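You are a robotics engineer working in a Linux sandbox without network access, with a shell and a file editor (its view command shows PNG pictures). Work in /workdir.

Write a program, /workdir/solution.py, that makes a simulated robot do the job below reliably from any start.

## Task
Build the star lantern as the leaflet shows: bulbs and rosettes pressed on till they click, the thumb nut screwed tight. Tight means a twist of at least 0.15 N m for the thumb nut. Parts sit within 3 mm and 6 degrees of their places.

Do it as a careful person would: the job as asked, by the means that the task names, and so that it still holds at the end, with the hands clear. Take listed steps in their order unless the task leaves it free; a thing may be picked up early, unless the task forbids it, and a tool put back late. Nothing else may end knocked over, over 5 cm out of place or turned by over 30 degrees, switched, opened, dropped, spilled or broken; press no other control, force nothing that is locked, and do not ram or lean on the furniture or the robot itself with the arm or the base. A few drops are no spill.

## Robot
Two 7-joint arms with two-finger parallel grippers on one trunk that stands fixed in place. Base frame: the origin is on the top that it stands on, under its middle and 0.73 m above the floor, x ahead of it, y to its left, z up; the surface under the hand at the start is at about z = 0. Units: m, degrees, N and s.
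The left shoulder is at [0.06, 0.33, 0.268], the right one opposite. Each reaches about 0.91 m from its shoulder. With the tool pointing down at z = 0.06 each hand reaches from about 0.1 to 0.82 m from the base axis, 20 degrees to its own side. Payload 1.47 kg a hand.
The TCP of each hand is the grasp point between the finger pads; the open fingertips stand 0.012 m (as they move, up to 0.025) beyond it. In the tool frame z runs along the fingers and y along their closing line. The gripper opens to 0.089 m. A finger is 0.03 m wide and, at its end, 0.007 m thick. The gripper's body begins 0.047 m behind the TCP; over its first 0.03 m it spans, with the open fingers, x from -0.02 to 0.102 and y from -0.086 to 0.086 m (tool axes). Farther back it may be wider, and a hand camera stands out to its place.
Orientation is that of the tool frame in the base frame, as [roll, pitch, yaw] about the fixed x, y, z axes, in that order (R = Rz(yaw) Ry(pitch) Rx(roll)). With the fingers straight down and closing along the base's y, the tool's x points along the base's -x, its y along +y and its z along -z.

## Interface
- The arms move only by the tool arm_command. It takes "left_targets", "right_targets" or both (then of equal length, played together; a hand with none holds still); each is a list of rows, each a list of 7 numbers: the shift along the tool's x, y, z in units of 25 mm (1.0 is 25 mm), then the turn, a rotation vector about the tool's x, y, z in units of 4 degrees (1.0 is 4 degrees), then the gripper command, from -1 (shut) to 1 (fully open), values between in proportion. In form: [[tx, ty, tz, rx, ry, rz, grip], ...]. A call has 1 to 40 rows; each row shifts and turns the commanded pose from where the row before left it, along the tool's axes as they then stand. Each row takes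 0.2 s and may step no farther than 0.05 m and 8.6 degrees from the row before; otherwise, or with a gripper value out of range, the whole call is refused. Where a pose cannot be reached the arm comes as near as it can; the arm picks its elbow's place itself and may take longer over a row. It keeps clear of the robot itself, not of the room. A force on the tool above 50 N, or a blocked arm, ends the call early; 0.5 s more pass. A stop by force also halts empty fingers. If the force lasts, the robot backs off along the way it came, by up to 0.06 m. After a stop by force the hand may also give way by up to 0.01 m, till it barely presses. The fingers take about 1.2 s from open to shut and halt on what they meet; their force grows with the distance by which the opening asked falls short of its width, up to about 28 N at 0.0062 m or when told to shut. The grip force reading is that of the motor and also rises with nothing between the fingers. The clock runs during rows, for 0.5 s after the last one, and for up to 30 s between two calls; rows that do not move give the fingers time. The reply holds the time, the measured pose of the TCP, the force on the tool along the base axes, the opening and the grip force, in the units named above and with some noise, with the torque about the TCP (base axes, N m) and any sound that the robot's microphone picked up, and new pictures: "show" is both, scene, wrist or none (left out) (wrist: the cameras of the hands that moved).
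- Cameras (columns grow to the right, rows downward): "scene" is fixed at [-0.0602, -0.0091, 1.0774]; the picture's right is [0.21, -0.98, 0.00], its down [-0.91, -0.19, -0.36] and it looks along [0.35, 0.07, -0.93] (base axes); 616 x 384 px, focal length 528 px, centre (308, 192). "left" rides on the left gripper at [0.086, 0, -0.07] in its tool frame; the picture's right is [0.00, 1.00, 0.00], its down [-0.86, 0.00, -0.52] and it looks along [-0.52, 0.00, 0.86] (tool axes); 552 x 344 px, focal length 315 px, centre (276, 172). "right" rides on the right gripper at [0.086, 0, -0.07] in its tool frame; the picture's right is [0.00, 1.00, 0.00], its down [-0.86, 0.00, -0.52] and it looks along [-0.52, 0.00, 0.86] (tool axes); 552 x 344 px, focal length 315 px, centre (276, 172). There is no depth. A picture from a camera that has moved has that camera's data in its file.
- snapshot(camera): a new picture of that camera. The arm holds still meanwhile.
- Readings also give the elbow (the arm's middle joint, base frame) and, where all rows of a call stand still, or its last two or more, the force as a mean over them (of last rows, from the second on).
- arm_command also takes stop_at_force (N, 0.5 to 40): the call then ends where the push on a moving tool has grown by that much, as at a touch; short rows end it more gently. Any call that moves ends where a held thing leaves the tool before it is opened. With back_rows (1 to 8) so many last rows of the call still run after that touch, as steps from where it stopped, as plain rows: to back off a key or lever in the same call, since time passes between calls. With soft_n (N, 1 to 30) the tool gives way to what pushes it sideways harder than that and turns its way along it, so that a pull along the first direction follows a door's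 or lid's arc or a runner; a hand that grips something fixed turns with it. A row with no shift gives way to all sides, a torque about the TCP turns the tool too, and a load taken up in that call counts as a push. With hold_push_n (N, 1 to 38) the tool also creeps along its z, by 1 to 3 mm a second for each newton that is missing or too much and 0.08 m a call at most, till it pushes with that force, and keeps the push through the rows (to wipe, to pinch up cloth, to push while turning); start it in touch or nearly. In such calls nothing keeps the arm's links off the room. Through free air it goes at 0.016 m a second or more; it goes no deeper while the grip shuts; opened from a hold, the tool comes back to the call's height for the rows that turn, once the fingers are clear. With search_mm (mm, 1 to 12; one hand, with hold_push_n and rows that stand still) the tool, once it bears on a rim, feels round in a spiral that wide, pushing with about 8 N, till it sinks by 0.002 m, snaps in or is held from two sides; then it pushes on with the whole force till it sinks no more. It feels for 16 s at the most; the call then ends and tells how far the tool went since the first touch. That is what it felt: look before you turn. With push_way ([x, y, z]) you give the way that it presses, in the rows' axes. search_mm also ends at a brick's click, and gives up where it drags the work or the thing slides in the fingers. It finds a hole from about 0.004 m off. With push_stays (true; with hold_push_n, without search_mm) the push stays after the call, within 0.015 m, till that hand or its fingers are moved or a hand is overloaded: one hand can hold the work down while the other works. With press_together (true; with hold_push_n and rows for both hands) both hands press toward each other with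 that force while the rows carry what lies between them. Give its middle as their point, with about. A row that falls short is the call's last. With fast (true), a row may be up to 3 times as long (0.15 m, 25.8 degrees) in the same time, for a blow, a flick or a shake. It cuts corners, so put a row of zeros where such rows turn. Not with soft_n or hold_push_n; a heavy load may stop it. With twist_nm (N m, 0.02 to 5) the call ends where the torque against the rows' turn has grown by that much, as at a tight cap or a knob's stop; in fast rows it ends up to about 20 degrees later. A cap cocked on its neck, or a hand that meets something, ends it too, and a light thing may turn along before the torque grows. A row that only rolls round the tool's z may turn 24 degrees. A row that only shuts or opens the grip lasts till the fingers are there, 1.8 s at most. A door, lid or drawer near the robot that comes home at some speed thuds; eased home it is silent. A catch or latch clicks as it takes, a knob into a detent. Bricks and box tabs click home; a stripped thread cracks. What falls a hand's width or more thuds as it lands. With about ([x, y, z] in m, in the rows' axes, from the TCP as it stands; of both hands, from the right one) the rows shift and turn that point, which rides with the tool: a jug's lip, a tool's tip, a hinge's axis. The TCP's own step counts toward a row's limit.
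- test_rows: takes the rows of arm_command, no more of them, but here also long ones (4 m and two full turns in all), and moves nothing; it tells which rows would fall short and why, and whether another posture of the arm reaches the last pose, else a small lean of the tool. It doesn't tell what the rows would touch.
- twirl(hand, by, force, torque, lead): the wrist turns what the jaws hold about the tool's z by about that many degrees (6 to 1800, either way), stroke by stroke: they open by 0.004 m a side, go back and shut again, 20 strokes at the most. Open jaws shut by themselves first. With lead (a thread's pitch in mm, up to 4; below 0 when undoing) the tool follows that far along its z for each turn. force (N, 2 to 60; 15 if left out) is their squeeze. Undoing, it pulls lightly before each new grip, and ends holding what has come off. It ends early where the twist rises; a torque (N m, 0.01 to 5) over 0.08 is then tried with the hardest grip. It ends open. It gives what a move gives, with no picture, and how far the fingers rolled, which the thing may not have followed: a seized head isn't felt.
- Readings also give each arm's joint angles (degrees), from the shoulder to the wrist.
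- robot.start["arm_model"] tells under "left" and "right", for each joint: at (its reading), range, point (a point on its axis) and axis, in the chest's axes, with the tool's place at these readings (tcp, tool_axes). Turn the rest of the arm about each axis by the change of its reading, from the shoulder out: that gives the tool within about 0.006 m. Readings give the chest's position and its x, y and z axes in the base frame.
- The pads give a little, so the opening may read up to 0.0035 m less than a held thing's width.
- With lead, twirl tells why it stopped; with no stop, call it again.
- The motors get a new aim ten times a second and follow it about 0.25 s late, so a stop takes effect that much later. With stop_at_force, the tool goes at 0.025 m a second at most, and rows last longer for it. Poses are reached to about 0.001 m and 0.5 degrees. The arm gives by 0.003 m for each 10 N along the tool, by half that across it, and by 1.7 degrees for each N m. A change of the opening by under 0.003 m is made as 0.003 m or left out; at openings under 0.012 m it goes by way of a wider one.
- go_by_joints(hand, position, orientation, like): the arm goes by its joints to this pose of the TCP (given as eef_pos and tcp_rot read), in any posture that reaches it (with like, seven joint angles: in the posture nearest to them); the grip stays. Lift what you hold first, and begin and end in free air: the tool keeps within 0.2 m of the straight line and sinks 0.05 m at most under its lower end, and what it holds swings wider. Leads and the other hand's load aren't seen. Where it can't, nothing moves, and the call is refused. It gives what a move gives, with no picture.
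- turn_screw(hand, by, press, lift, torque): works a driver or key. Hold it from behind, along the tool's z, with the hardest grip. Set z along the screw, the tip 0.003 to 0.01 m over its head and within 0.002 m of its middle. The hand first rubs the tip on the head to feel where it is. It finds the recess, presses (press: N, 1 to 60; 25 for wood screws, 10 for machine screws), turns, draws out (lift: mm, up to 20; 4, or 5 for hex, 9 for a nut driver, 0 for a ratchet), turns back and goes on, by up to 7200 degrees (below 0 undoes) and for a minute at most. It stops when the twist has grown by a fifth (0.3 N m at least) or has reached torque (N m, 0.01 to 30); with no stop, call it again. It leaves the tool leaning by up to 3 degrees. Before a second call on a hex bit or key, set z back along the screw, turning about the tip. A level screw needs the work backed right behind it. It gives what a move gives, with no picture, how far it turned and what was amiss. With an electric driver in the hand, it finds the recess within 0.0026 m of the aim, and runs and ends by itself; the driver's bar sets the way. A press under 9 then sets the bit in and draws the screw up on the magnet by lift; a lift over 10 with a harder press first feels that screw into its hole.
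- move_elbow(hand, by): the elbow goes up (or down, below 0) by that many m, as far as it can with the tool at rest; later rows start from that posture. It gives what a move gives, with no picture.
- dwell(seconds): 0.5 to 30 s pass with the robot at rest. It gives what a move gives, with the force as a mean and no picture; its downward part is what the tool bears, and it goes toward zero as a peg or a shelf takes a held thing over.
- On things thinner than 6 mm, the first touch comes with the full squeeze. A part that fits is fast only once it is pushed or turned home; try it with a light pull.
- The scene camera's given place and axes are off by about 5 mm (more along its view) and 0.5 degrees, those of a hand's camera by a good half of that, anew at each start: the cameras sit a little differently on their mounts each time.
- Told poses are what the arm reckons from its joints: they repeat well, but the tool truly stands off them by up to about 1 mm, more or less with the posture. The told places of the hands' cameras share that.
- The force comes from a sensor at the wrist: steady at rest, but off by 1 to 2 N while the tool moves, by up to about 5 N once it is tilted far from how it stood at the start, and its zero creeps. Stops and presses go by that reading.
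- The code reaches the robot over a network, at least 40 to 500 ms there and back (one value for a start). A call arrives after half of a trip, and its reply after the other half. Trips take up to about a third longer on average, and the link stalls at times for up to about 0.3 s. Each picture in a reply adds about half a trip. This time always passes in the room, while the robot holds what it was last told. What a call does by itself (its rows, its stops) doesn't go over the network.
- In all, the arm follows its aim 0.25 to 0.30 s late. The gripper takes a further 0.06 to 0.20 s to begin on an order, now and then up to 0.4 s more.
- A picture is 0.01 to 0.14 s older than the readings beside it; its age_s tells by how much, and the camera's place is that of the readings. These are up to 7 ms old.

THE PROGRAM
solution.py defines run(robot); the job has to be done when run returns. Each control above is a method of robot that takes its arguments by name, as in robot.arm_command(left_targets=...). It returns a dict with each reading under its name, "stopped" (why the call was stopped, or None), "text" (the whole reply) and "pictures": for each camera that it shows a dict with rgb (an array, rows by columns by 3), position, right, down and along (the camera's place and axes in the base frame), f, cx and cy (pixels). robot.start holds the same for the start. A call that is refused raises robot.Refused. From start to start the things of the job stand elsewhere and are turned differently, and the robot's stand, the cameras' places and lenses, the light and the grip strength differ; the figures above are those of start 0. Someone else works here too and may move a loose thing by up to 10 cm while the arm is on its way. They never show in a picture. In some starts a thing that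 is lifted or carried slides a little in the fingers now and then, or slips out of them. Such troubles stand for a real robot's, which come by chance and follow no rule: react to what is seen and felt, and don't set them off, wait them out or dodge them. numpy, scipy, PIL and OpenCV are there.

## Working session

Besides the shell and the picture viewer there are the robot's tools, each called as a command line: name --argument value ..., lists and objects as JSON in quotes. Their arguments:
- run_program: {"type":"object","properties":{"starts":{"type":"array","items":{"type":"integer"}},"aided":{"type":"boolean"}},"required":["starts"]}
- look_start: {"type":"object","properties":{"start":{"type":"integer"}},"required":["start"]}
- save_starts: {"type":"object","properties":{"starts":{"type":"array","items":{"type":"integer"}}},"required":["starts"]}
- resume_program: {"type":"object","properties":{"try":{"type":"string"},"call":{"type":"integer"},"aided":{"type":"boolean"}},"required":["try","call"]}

Start 0 reads:
time: 0.0
left_eef_pos: [0.3705, 0.5494, 0.3452]
left_tcp_rot: [179.9, 0.1, -179.9]
left_contact_force: [0.0, 0.0, 0.0]
left_moment: [0.0, 0.0, 0.0]
left_width: 0.0888
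left_grasp_force: 0.0
left_joint angles: [-54.4, -20.0, 15.6, 117.0, 5.4, 82.2, 139.8]
left_elbow: [0.0409, 0.279, 0.5611]
right_eef_pos: [0.3858, 0.0665, 0.3206]
right_tcp_rot: [179.9, 0.0, 179.9]
right_contact_force: [0.0, 0.0, 0.0]
right_moment: [0.0, 0.0, 0.0]
right_width: 0.0888
right_grasp_force: 0.0
right_joint angles: [45.3, 6.7, 5.7, 93.8, -0.7, 79.5, -128.9]
right_elbow: [0.1167, -0.265, 0.553]
chest position: [-0.0001, 0.0, 0.2681]
chest axes: [[1.0, -0.0005, 0.0], [0.0005, 1.0, 0.0], [0.0, 0.0, 1.0]]
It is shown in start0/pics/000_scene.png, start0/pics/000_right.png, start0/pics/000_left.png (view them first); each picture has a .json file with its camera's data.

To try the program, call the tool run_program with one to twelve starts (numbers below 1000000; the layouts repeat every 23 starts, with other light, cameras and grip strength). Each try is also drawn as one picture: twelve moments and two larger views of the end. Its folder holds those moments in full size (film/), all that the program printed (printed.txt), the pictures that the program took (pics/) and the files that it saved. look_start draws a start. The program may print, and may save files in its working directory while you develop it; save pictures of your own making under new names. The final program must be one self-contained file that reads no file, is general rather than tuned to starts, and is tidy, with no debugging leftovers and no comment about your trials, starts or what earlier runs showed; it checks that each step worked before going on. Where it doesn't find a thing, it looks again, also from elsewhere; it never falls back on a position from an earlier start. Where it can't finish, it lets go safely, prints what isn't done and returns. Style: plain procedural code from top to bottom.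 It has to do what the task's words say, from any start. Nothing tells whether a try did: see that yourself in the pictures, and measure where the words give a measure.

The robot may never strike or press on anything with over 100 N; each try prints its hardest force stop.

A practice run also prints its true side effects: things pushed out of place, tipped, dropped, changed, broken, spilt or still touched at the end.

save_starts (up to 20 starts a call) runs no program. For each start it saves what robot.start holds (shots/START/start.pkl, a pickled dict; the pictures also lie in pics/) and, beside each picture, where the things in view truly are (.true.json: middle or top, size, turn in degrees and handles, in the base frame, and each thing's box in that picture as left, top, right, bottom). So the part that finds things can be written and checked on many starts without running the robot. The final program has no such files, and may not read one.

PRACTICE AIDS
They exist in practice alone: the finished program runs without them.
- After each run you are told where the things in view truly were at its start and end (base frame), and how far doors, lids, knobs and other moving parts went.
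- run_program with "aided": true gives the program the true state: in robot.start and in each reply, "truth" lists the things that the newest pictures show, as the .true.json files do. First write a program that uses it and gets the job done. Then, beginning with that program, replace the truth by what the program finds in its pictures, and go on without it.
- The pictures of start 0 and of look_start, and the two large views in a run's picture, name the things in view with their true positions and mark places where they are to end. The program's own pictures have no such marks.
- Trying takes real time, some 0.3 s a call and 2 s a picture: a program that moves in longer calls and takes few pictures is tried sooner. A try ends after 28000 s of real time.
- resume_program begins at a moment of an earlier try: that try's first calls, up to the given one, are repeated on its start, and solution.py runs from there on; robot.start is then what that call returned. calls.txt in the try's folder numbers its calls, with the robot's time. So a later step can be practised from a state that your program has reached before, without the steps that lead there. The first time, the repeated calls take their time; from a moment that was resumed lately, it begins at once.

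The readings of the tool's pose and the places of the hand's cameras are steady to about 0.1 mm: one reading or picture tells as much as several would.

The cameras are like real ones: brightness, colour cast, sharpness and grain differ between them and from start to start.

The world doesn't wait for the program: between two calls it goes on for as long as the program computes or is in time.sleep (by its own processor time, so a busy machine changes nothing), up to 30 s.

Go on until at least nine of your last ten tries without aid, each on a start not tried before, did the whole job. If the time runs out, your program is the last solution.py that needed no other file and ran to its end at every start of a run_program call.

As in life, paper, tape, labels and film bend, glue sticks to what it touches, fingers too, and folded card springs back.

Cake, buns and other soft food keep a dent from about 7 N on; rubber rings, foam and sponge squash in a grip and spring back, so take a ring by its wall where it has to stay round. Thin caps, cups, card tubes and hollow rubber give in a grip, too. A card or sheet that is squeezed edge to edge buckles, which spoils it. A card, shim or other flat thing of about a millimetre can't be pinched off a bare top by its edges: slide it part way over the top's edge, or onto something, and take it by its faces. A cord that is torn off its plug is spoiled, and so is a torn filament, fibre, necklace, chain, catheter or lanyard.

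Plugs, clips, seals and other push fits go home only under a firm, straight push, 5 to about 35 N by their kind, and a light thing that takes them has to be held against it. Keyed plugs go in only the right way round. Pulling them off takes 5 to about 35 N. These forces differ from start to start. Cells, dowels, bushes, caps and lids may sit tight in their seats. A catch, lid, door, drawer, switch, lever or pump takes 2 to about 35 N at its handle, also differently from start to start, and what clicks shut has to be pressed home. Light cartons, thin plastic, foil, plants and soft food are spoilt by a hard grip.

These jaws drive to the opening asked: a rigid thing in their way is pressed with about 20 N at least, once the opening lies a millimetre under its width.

```bash
cd /workdir; ls -laR . | head -50; cat start0/pics/*.json
```

```text
.:
total 16
drwxr-xr-x  4 agent agent 4096 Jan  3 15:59 .
drwxr-xr-x 22 root  root  4096 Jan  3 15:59 ..
drwxr-xr-x  2 agent agent 4096 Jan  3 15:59 pics
drwxr-xr-x  3 agent agent 4096 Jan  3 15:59 start0

./pics:
total 8
drwxr-xr-x 2 agent agent 4096 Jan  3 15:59 .
drwxr-xr-x 4 agent agent 4096 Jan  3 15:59 ..

./start0:
total 12
drwxr-xr-x 3 agent agent 4096 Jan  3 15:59 .
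drwxr-xr-x 4 agent agent 4096 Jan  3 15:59 ..
drwxr-xr-x 2 agent agent 4096 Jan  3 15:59 pics

./start0/pics:
total 872
drwxr-xr-x 2 agent agent   4096 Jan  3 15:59 .
drwxr-xr-x 3 agent agent   4096 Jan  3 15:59 ..
-rw-r--r-- 1 agent agent    194 Jan  1  1970 000_left.json
-rw-r--r-- 1 agent agent 231368 Jan  1  1970 000_left.png
-rw-r--r-- 1 agent agent    197 Jan  1  1970 000_right.json
-rw-r--r-- 1 agent agent 268210 Jan  1  1970 000_right.png
-rw-r--r-- 1 agent agent    198 Jan  1  1970 000_scene.json
-rw-r--r-- 1 agent agent 366174 Jan  1  1970 000_scene.png
{"position": [0.2837, 0.5494, 0.4159], "right": [-0.0023, 1.0, -0.0005], "down": [0.855, 0.0023, 0.5186], "along": [0.5186, 0.0008, -0.855], "f": 315.1, "cx": 276.0, "cy": 172.0, "age_s": 0.089}{"position": [0.2997, 0.0658, 0.3897], "right": [0.0014, 1.0, -0.0002], "down": [0.8557, -0.0011, 0.5174], "along": [0.5174, -0.0009, -0.8557], "f": 315.1, "cx": 276.0, "cy": 172.0, "age_s": 0.076}{"position": [-0.0602, -0.0091, 1.0774], "right": [0.2068, -0.9784, 0.0], "down": [-0.914, -0.1932, -0.3567], "along": [0.349, 0.0738, -0.9342], "f": 527.5, "cx": 308.0, "cy": 192.0, "age_s": 0.085}
```

View /workdir/start0/pics/000_scene.png

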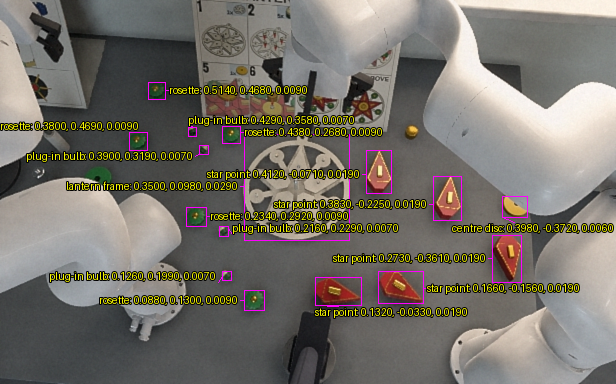

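View /workdir/start0/pics/000_right.png

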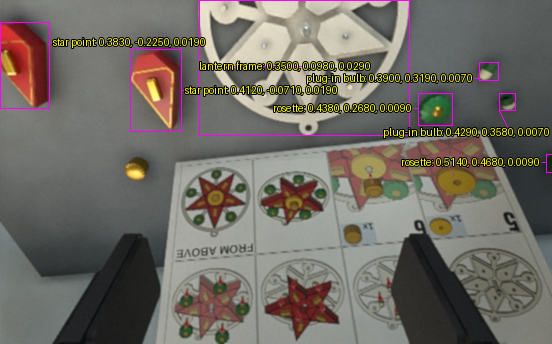

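View /workdir/start0/pics/000_left.png

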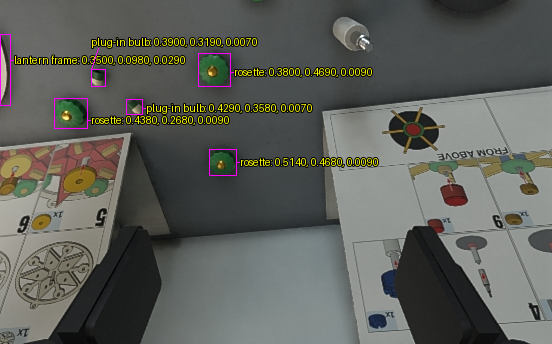

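save_starts --starts '[0,1,2,3,4,5,6,7,8,9,10,11,12,13,14,15,16,17,18,19]'

```text
shots/0: start.pkl, pics/000_scene.true.json, pics/000_right.true.json, pics/000_left.true.json
shots/1: start.pkl, pics/000_scene.true.json, pics/000_right.true.json, pics/000_left.true.json
shots/2: start.pkl, pics/000_scene.true.json, pics/000_right.true.json, pics/000_left.true.json
shots/3: start.pkl, pics/000_scene.true.json, pics/000_right.true.json, pics/000_left.true.json
shots/4: start.pkl, pics/000_scene.true.json, pics/000_right.true.json, pics/000_left.true.json
shots/5: start.pkl, pics/000_scene.true.json, pics/000_right.true.json, pics/000_left.true.json
shots/6: start.pkl, pics/000_scene.true.json, pics/000_right.true.json, pics/000_left.true.json
shots/7: start.pkl, pics/000_scene.true.json, pics/000_right.true.json, pics/000_left.true.json
shots/8: start.pkl, pics/000_scene.true.json, pics/000_right.true.json, pics/000_left.true.json
shots/9: start.pkl, pics/000_scene.true.json, pics/000_right.true.json, pics/000_left.true.json
shots/10: start.pkl, pics/000_scene.true.json, pics/000_right.true.json, pics/000_left.true.json
shots/11: start.pkl, pics/000_scene.true.json, pics/000_right.true.json, pics/000_left.true.json
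shots/12: start.pkl, pics/000_scene.true.json, pics/000_right.true.json, pics/000_left.true.json
shots/13: start.pkl, pics/000_scene.true.json, pics/000_right.true.json, pics/000_left.true.json
shots/14: start.pkl, pics/000_scene.true.json, pics/000_right.true.json, pics/000_left.true.json
shots/15: start.pkl, pics/000_scene.true.json, pics/000_right.true.json, pics/000_left.true.json
shots/16: start.pkl, pics/000_scene.true.json, pics/000_right.true.json, pics/000_left.true.json
shots/17: start.pkl, pics/000_scene.true.json, pics/000_right.true.json, pics/000_left.true.json
shots/18: start.pkl, pics/000_scene.true.json, pics/000_right.true.json, pics/000_left.true.json
shots/19: start.pkl, pics/000_scene.true.json, pics/000_right.true.json, pics/000_left.true.json
```

```bash
cd /workdir; ls; nproc; free -g; python3 -c "import cv2, scipy, numpy, sys; print(cv2.__version__, scipy.__version__, numpy.__version__, sys.version)"; pip list 2>/dev/null | head -50
```

```text
pics
shots
start0
2
               total        used        free      shared  buff/cache   available
Mem:               3           0           3           0           0           3
Swap:              0           0           0
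4.12.0 1.16.1 2.3.5 3.13.15 (main, Aug  5 2026, 12:25:43) [GCC 15.3.0]
```

save_starts --starts '[20,21,22,23,24,25,26,27,28,29,30,31,32,33,34,35,36,37,38,39]'

```text
shots/20: start.pkl, pics/000_scene.true.json, pics/000_right.true.json, pics/000_left.true.json
shots/21: start.pkl, pics/000_scene.true.json, pics/000_right.true.json, pics/000_left.true.json
shots/22: start.pkl, pics/000_scene.true.json, pics/000_right.true.json, pics/000_left.true.json
shots/23: start.pkl, pics/000_scene.true.json, pics/000_right.true.json, pics/000_left.true.json
shots/24: start.pkl, pics/000_scene.true.json, pics/000_right.true.json, pics/000_left.true.json
shots/25: start.pkl, pics/000_scene.true.json, pics/000_right.true.json, pics/000_left.true.json
shots/26: start.pkl, pics/000_scene.true.json, pics/000_right.true.json, pics/000_left.true.json
shots/27: start.pkl, pics/000_scene.true.json, pics/000_right.true.json, pics/000_left.true.json
shots/28: start.pkl, pics/000_scene.true.json, pics/000_right.true.json, pics/000_left.true.json
shots/29: start.pkl, pics/000_scene.true.json, pics/000_right.true.json, pics/000_left.true.json
shots/30: start.pkl, pics/000_scene.true.json, pics/000_right.true.json, pics/000_left.true.json
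shots/31: start.pkl, pics/000_scene.true.json, pics/000_right.true.json, pics/000_left.true.json
shots/32: start.pkl, pics/000_scene.true.json, pics/000_right.true.json, pics/000_left.true.json
shots/33: start.pkl, pics/000_scene.true.json, pics/000_right.true.json, pics/000_left.true.json
shots/34: start.pkl, pics/000_scene.true.json, pics/000_right.true.json, pics/000_left.true.json
shots/35: start.pkl, pics/000_scene.true.json, pics/000_right.true.json, pics/000_left.true.json
shots/36: start.pkl, pics/000_scene.true.json, pics/000_right.true.json, pics/000_left.true.json
shots/37: start.pkl, pics/000_scene.true.json, pics/000_right.true.json, pics/000_left.true.json
shots/38: start.pkl, pics/000_scene.true.json, pics/000_right.true.json, pics/000_left.true.json
shots/39: start.pkl, pics/000_scene.true.json, pics/000_right.true.json, pics/000_left.true.json
```

```bash
cd /workdir; ls shots/0 shots/0/pics; cat shots/0/pics/000_scene.true.json; echo; python3 -c "
import pickle
s=pickle.load(open('shots/0/start.pkl','rb'))
for k,v in s.items():
    if k=='pictures':
        for c in v: print(c,{a:(b if a!='rgb' else b.shape) for a,b in v[c].items()})
    else: print(k,':',v)
"
```

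```text
shots/0:
pics
start.pkl

shots/0/pics:
000_left.json
000_left.png
000_left.true.json
000_right.json
000_right.png
000_right.true.json
000_scene.json
000_scene.png
000_scene.true.json
{"time_s": 0.0, "things": [{"name": "lantern frame", "centre": [0.35, 0.098, 0.029], "size": [0.23, 0.248, 0.057], "yaw": -84.0, "tilt": 0, "foot_top_z": [0.0, 0.058], "box": [244, 134, 349, 240]}, {"name": "star point", "centre": [0.383, -0.225, 0.019], "size": [0.092, 0.053, 0.038], "yaw": 2.0, "tilt": 0, "foot_top_z": [0.0, 0.039], "box": [433, 176, 461, 220]}, {"name": "star point", "centre": [0.132, -0.033, 0.019], "size": [0.092, 0.053, 0.038], "yaw": -92.0, "tilt": 0, "foot_top_z": [0.0, 0.039], "box": [315, 277, 361, 305]}, {"name": "star point", "centre": [0.273, -0.361, 0.019], "size": [0.092, 0.053, 0.038], "yaw": -167.0, "tilt": 0, "foot_top_z": [0.0, 0.039], "box": [492, 235, 521, 282]}, {"name": "star point", "centre": [0.412, -0.071, 0.019], "size": [0.092, 0.053, 0.038], "yaw": 8.0, "tilt": 0, "foot_top_z": [0.0, 0.039], "box": [366, 150, 391, 193]}, {"name": "star point", "centre": [0.166, -0.156, 0.019], "size": [0.092, 0.053, 0.038], "yaw": -110.0, "tilt": 0, "foot_top_z": [0.0, 0.039], "box": [378, 271, 423, 303]}, {"name": "centre disc", "centre": [0.398, -0.372, 0.006], "size": [0.054, 0.054, 0.012], "yaw": 48.0, "tilt": 0, "foot_top_z": [0.0, 0.012], "box": [502, 196, 527, 217]}, {"name": "rosette", "centre": [0.234, 0.292, 0.009], "size": [0.037, 0.037, 0.017], "yaw": -133.0, "tilt": 0, "foot_top_z": [0.0, 0.017], "box": [186, 207, 206, 226]}, {"name": "plug-in bulb", "centre": [0.216, 0.229, 0.007], "size": [0.014, 0.014, 0.018], "yaw": 48.0, "tilt": 90, "foot_top_z": [0.0, 0.014], "box": [219, 226, 228, 236]}, {"name": "rosette", "centre": [0.514, 0.468, 0.009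], "size": [0.037, 0.037, 0.017], "yaw": -152.0, "tilt": 0, "foot_top_z": [0.0, 0.017], "box": [148, 82, 165, 99]}, {"name": "plug-in bulb", "centre": [0.126, 0.199, 0.007], "size": [0.014, 0.014, 0.018], "yaw": 57.0, "tilt": 90, "foot_top_z": [0.0, 0.014], "box": [222, 271, 231, 280]}, {"name": "rosette", "centre": [0.38, 0.469, 0.009], "size": [0.037, 0.037, 0.017], "yaw": -144.0, "tilt": 0, "foot_top_z": [0.0, 0.017], "box": [129, 132, 147, 150]}, {"name": "plug-in bulb", "centre": [0.429, 0.358, 0.007], "size": [0.014, 0.014, 0.018], "yaw": 37.0, "tilt": 90, "foot_top_z": [0.0, 0.014], "box": [188, 127, 196, 136]}, {"name": "rosette", "centre": [0.088, 0.13, 0.009], "size": [0.037, 0.037, 0.017], "yaw": -43.0, "tilt": 0, "foot_top_z": [0.0, 0.017], "box": [244, 290, 264, 310]}, {"name": "plug-in bulb", "centre": [0.39, 0.319, 0.007], "size": [0.014, 0.014, 0.018], "yaw": -23.0, "tilt": 90, "foot_top_z": [0.0, 0.014], "box": [199, 145, 208, 154]}, {"name": "rosette", "centre": [0.438, 0.268, 0.009], "size": [0.037, 0.037, 0.017], "yaw": -88.0, "tilt": 0, "foot_top_z": [0.0, 0.017], "box": [222, 126, 240, 143]}]}
stopped : None
text : time: 0.0
left_eef_pos: [0.3705, 0.5494, 0.3452]
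left_tcp_rot: [179.9, 0.1, -179.9]
left_contact_force: [0.0, 0.0, 0.0]
left_moment: [0.0, 0.0, 0.0]
left_width: 0.0888
left_grasp_force: 0.0
left_joint angles: [-54.4, -20.0, 15.6, 117.0, 5.4, 82.2, 139.8]
left_elbow: [0.0409, 0.279, 0.5611]
right_eef_pos: [0.3858, 0.0665, 0.3206]
right_tcp_rot: [179.9, 0.0, 179.9]
right_contact_force: [0.0, 0.0, 0.0]
right_moment: [0.0, 0.0, 0.0]
right_width: 0.0888
right_grasp_force: 0.0
right_joint angles: [45.3, 6.7, 5.7, 93.8, -0.7, 79.5, -128.9]
right_elbow: [0.1167, -0.265, 0.553]
chest position: [-0.0001, 0.0, 0.2681]
chest axes: [[1.0, -0.0005, 0.0], [0.0005, 1.0, 0.0], [0.0, 0.0, 1.0]]
time : 0.0
left_eef_pos : [0.3705, 0.5494, 0.3452]
left_tcp_rot : [179.9, 0.1, -179.9]
left_contact_force : [0.0, 0.0, 0.0]
left_moment : [0.0, 0.0, 0.0]
left_width : 0.0888
left_grasp_force : 0.0
left_joint angles : [-54.4, -20.0, 15.6, 117.0, 5.4, 82.2, 139.8]
left_elbow : [0.0409, 0.279, 0.5611]
right_eef_pos : [0.3858, 0.0665, 0.3206]
right_tcp_rot : [179.9, 0.0, 179.9]
right_contact_force : [0.0, 0.0, 0.0]
right_moment : [0.0, 0.0, 0.0]
right_width : 0.0888
right_grasp_force : 0.0
right_joint angles : [45.3, 6.7, 5.7, 93.8, -0.7, 79.5, -128.9]
right_elbow : [0.1167, -0.265, 0.553]
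chest position : [-0.0001, 0.0, 0.2681]
chest axes : [[1.0, -0.0005, 0.0], [0.0005, 1.0, 0.0], [0.0, 0.0, 1.0]]
scene {'position': array([-0.0602, -0.0091,  1.0774]), 'right': array([ 0.2068, -0.9784,  0.    ]), 'down': array([-0.914 , -0.1932, -0.3567]), 'along': array([ 0.349 ,  0.0738, -0.9342]), 'f': 527.5, 'cx': 308.0, 'cy': 192.0, 'age_s': 0.085, 'rgb': (384, 616, 3)}
right {'position': array([0.2997, 0.0658, 0.3897]), 'right': array([ 1.4e-03,  1.0e+00, -2.0e-04]), 'down': array([ 0.8557, -0.0011,  0.5174]), 'along': array([ 0.5174, -0.0009, -0.8557]), 'f': 315.1, 'cx': 276.0, 'cy': 172.0, 'age_s': 0.076, 'rgb': (344, 552, 3)}
left {'position': array([0.2837, 0.5494, 0.4159]), 'right': array([-2.3e-03,  1.0e+00, -5.0e-04]), 'down': array([0.855 , 0.0023, 0.5186]), 'along': array([ 5.186e-01,  8.000e-04, -8.550e-01]), 'f': 315.1, 'cx': 276.0, 'cy': 172.0, 'age_s': 0.089, 'rgb': (344, 552, 3)}
arm_model : {'left': {'at': [-54.39, -20.0, 15.59, 116.98, 5.36, 82.23, 139.75], 'range': [[-175.0, 175.0], [-116.0, 118.0], [-175.0, 175.0], [-3.0, 181.0], [-175.0, 175.0], [-95.0, 178.0], [-175.0, 175.0]], 'point': [[0.06, 0.33, 0.0], [0.06, 0.33, 0.0], [0.0016, 0.2485, 0.2754], [0.0408, 0.2789, 0.2927], [0.3117, 0.5002, 0.3237], [0.3117, 0.5002, 0.3237], [0.3698, 0.5495, 0.2269]], 'axis': [[0.0, 0.0, -1.0], [-0.813, 0.5822, 0.0], [0.1992, 0.2781, -0.9397], [-0.6361, 0.7661, 0.0919], [-0.7547, -0.6425, 0.1328], [-0.6483, 0.7614, -0.0006], [-0.0022, -0.0011, 1.0]], 'slides': [False, False, False, False, False, False, False], 'tcp': [0.3702, 0.5497, 0.0771], 'tool_axes': [[-1.0, -0.0029, -0.0023], [-0.0029, 1.0, 0.0011], [0.0022, 0.0011, -1.0]]}, 'right': {'at': [45.28, 6.69, 5.72, 93.76, -0.66, 79.51, -128.88], 'range': [[-175.0, 175.0], [-116.0, 118.0], [-175.0, 175.0], [-3.0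, 181.0], [-175.0, 175.0], [-95.0, 178.0], [-175.0, 175.0]], 'point': [[0.06, -0.33, 0.0], [0.06, -0.33, 0.0], [0.084, -0.3058, 0.291], [0.1168, -0.2652, 0.285], [0.3379, 0.0072, 0.2993], [0.3379, 0.0072, 0.2993], [0.3857, 0.0665, 0.2024]], 'axis': [[0.0, 0.0, 1.0], [-0.7105, 0.7037, 0.0], [0.0819, 0.0827, 0.9932], [-0.7767, 0.6298, 0.0116], [0.6178, 0.7653, -0.1807], [-0.778, 0.6282, 0.0003], [0.0006, 0.0013, -1.0]], 'slides': [False, False, False, False, False, False, False], 'tcp': [0.3858, 0.0667, 0.0526], 'tool_axes': [[-1.0, 0.0007, -0.0006], [0.0007, 1.0, 0.0013], [0.0006, 0.0013, -1.0]]}}
```

```bash
cd /workdir; mkdir -p v; python3 -c "
import cv2, numpy as np
for g in range(4):
    ims=[]
    for s in range(g*6,g*6+6):
        im=cv2.imread(f'shots/{s}/pics/000_scene.png'); cv2.putText(im,str(s),(5,25),0,0.9,(0,255,255),2); ims.append(im)
    cv2.imwrite(f'v/scenes{g}.png',np.vstack([np.hstack(ims[i:i+2]) for i in (0,2,4)]))
im=cv2.imread('shots/0/pics/000_right.png'); cv2.imwrite('v/r0.png',cv2.resize(im[::-1,::-1],None,fx=3,fy=3,interpolation=cv2.INTER_CUBIC))
"
```

```text
(no output)
```

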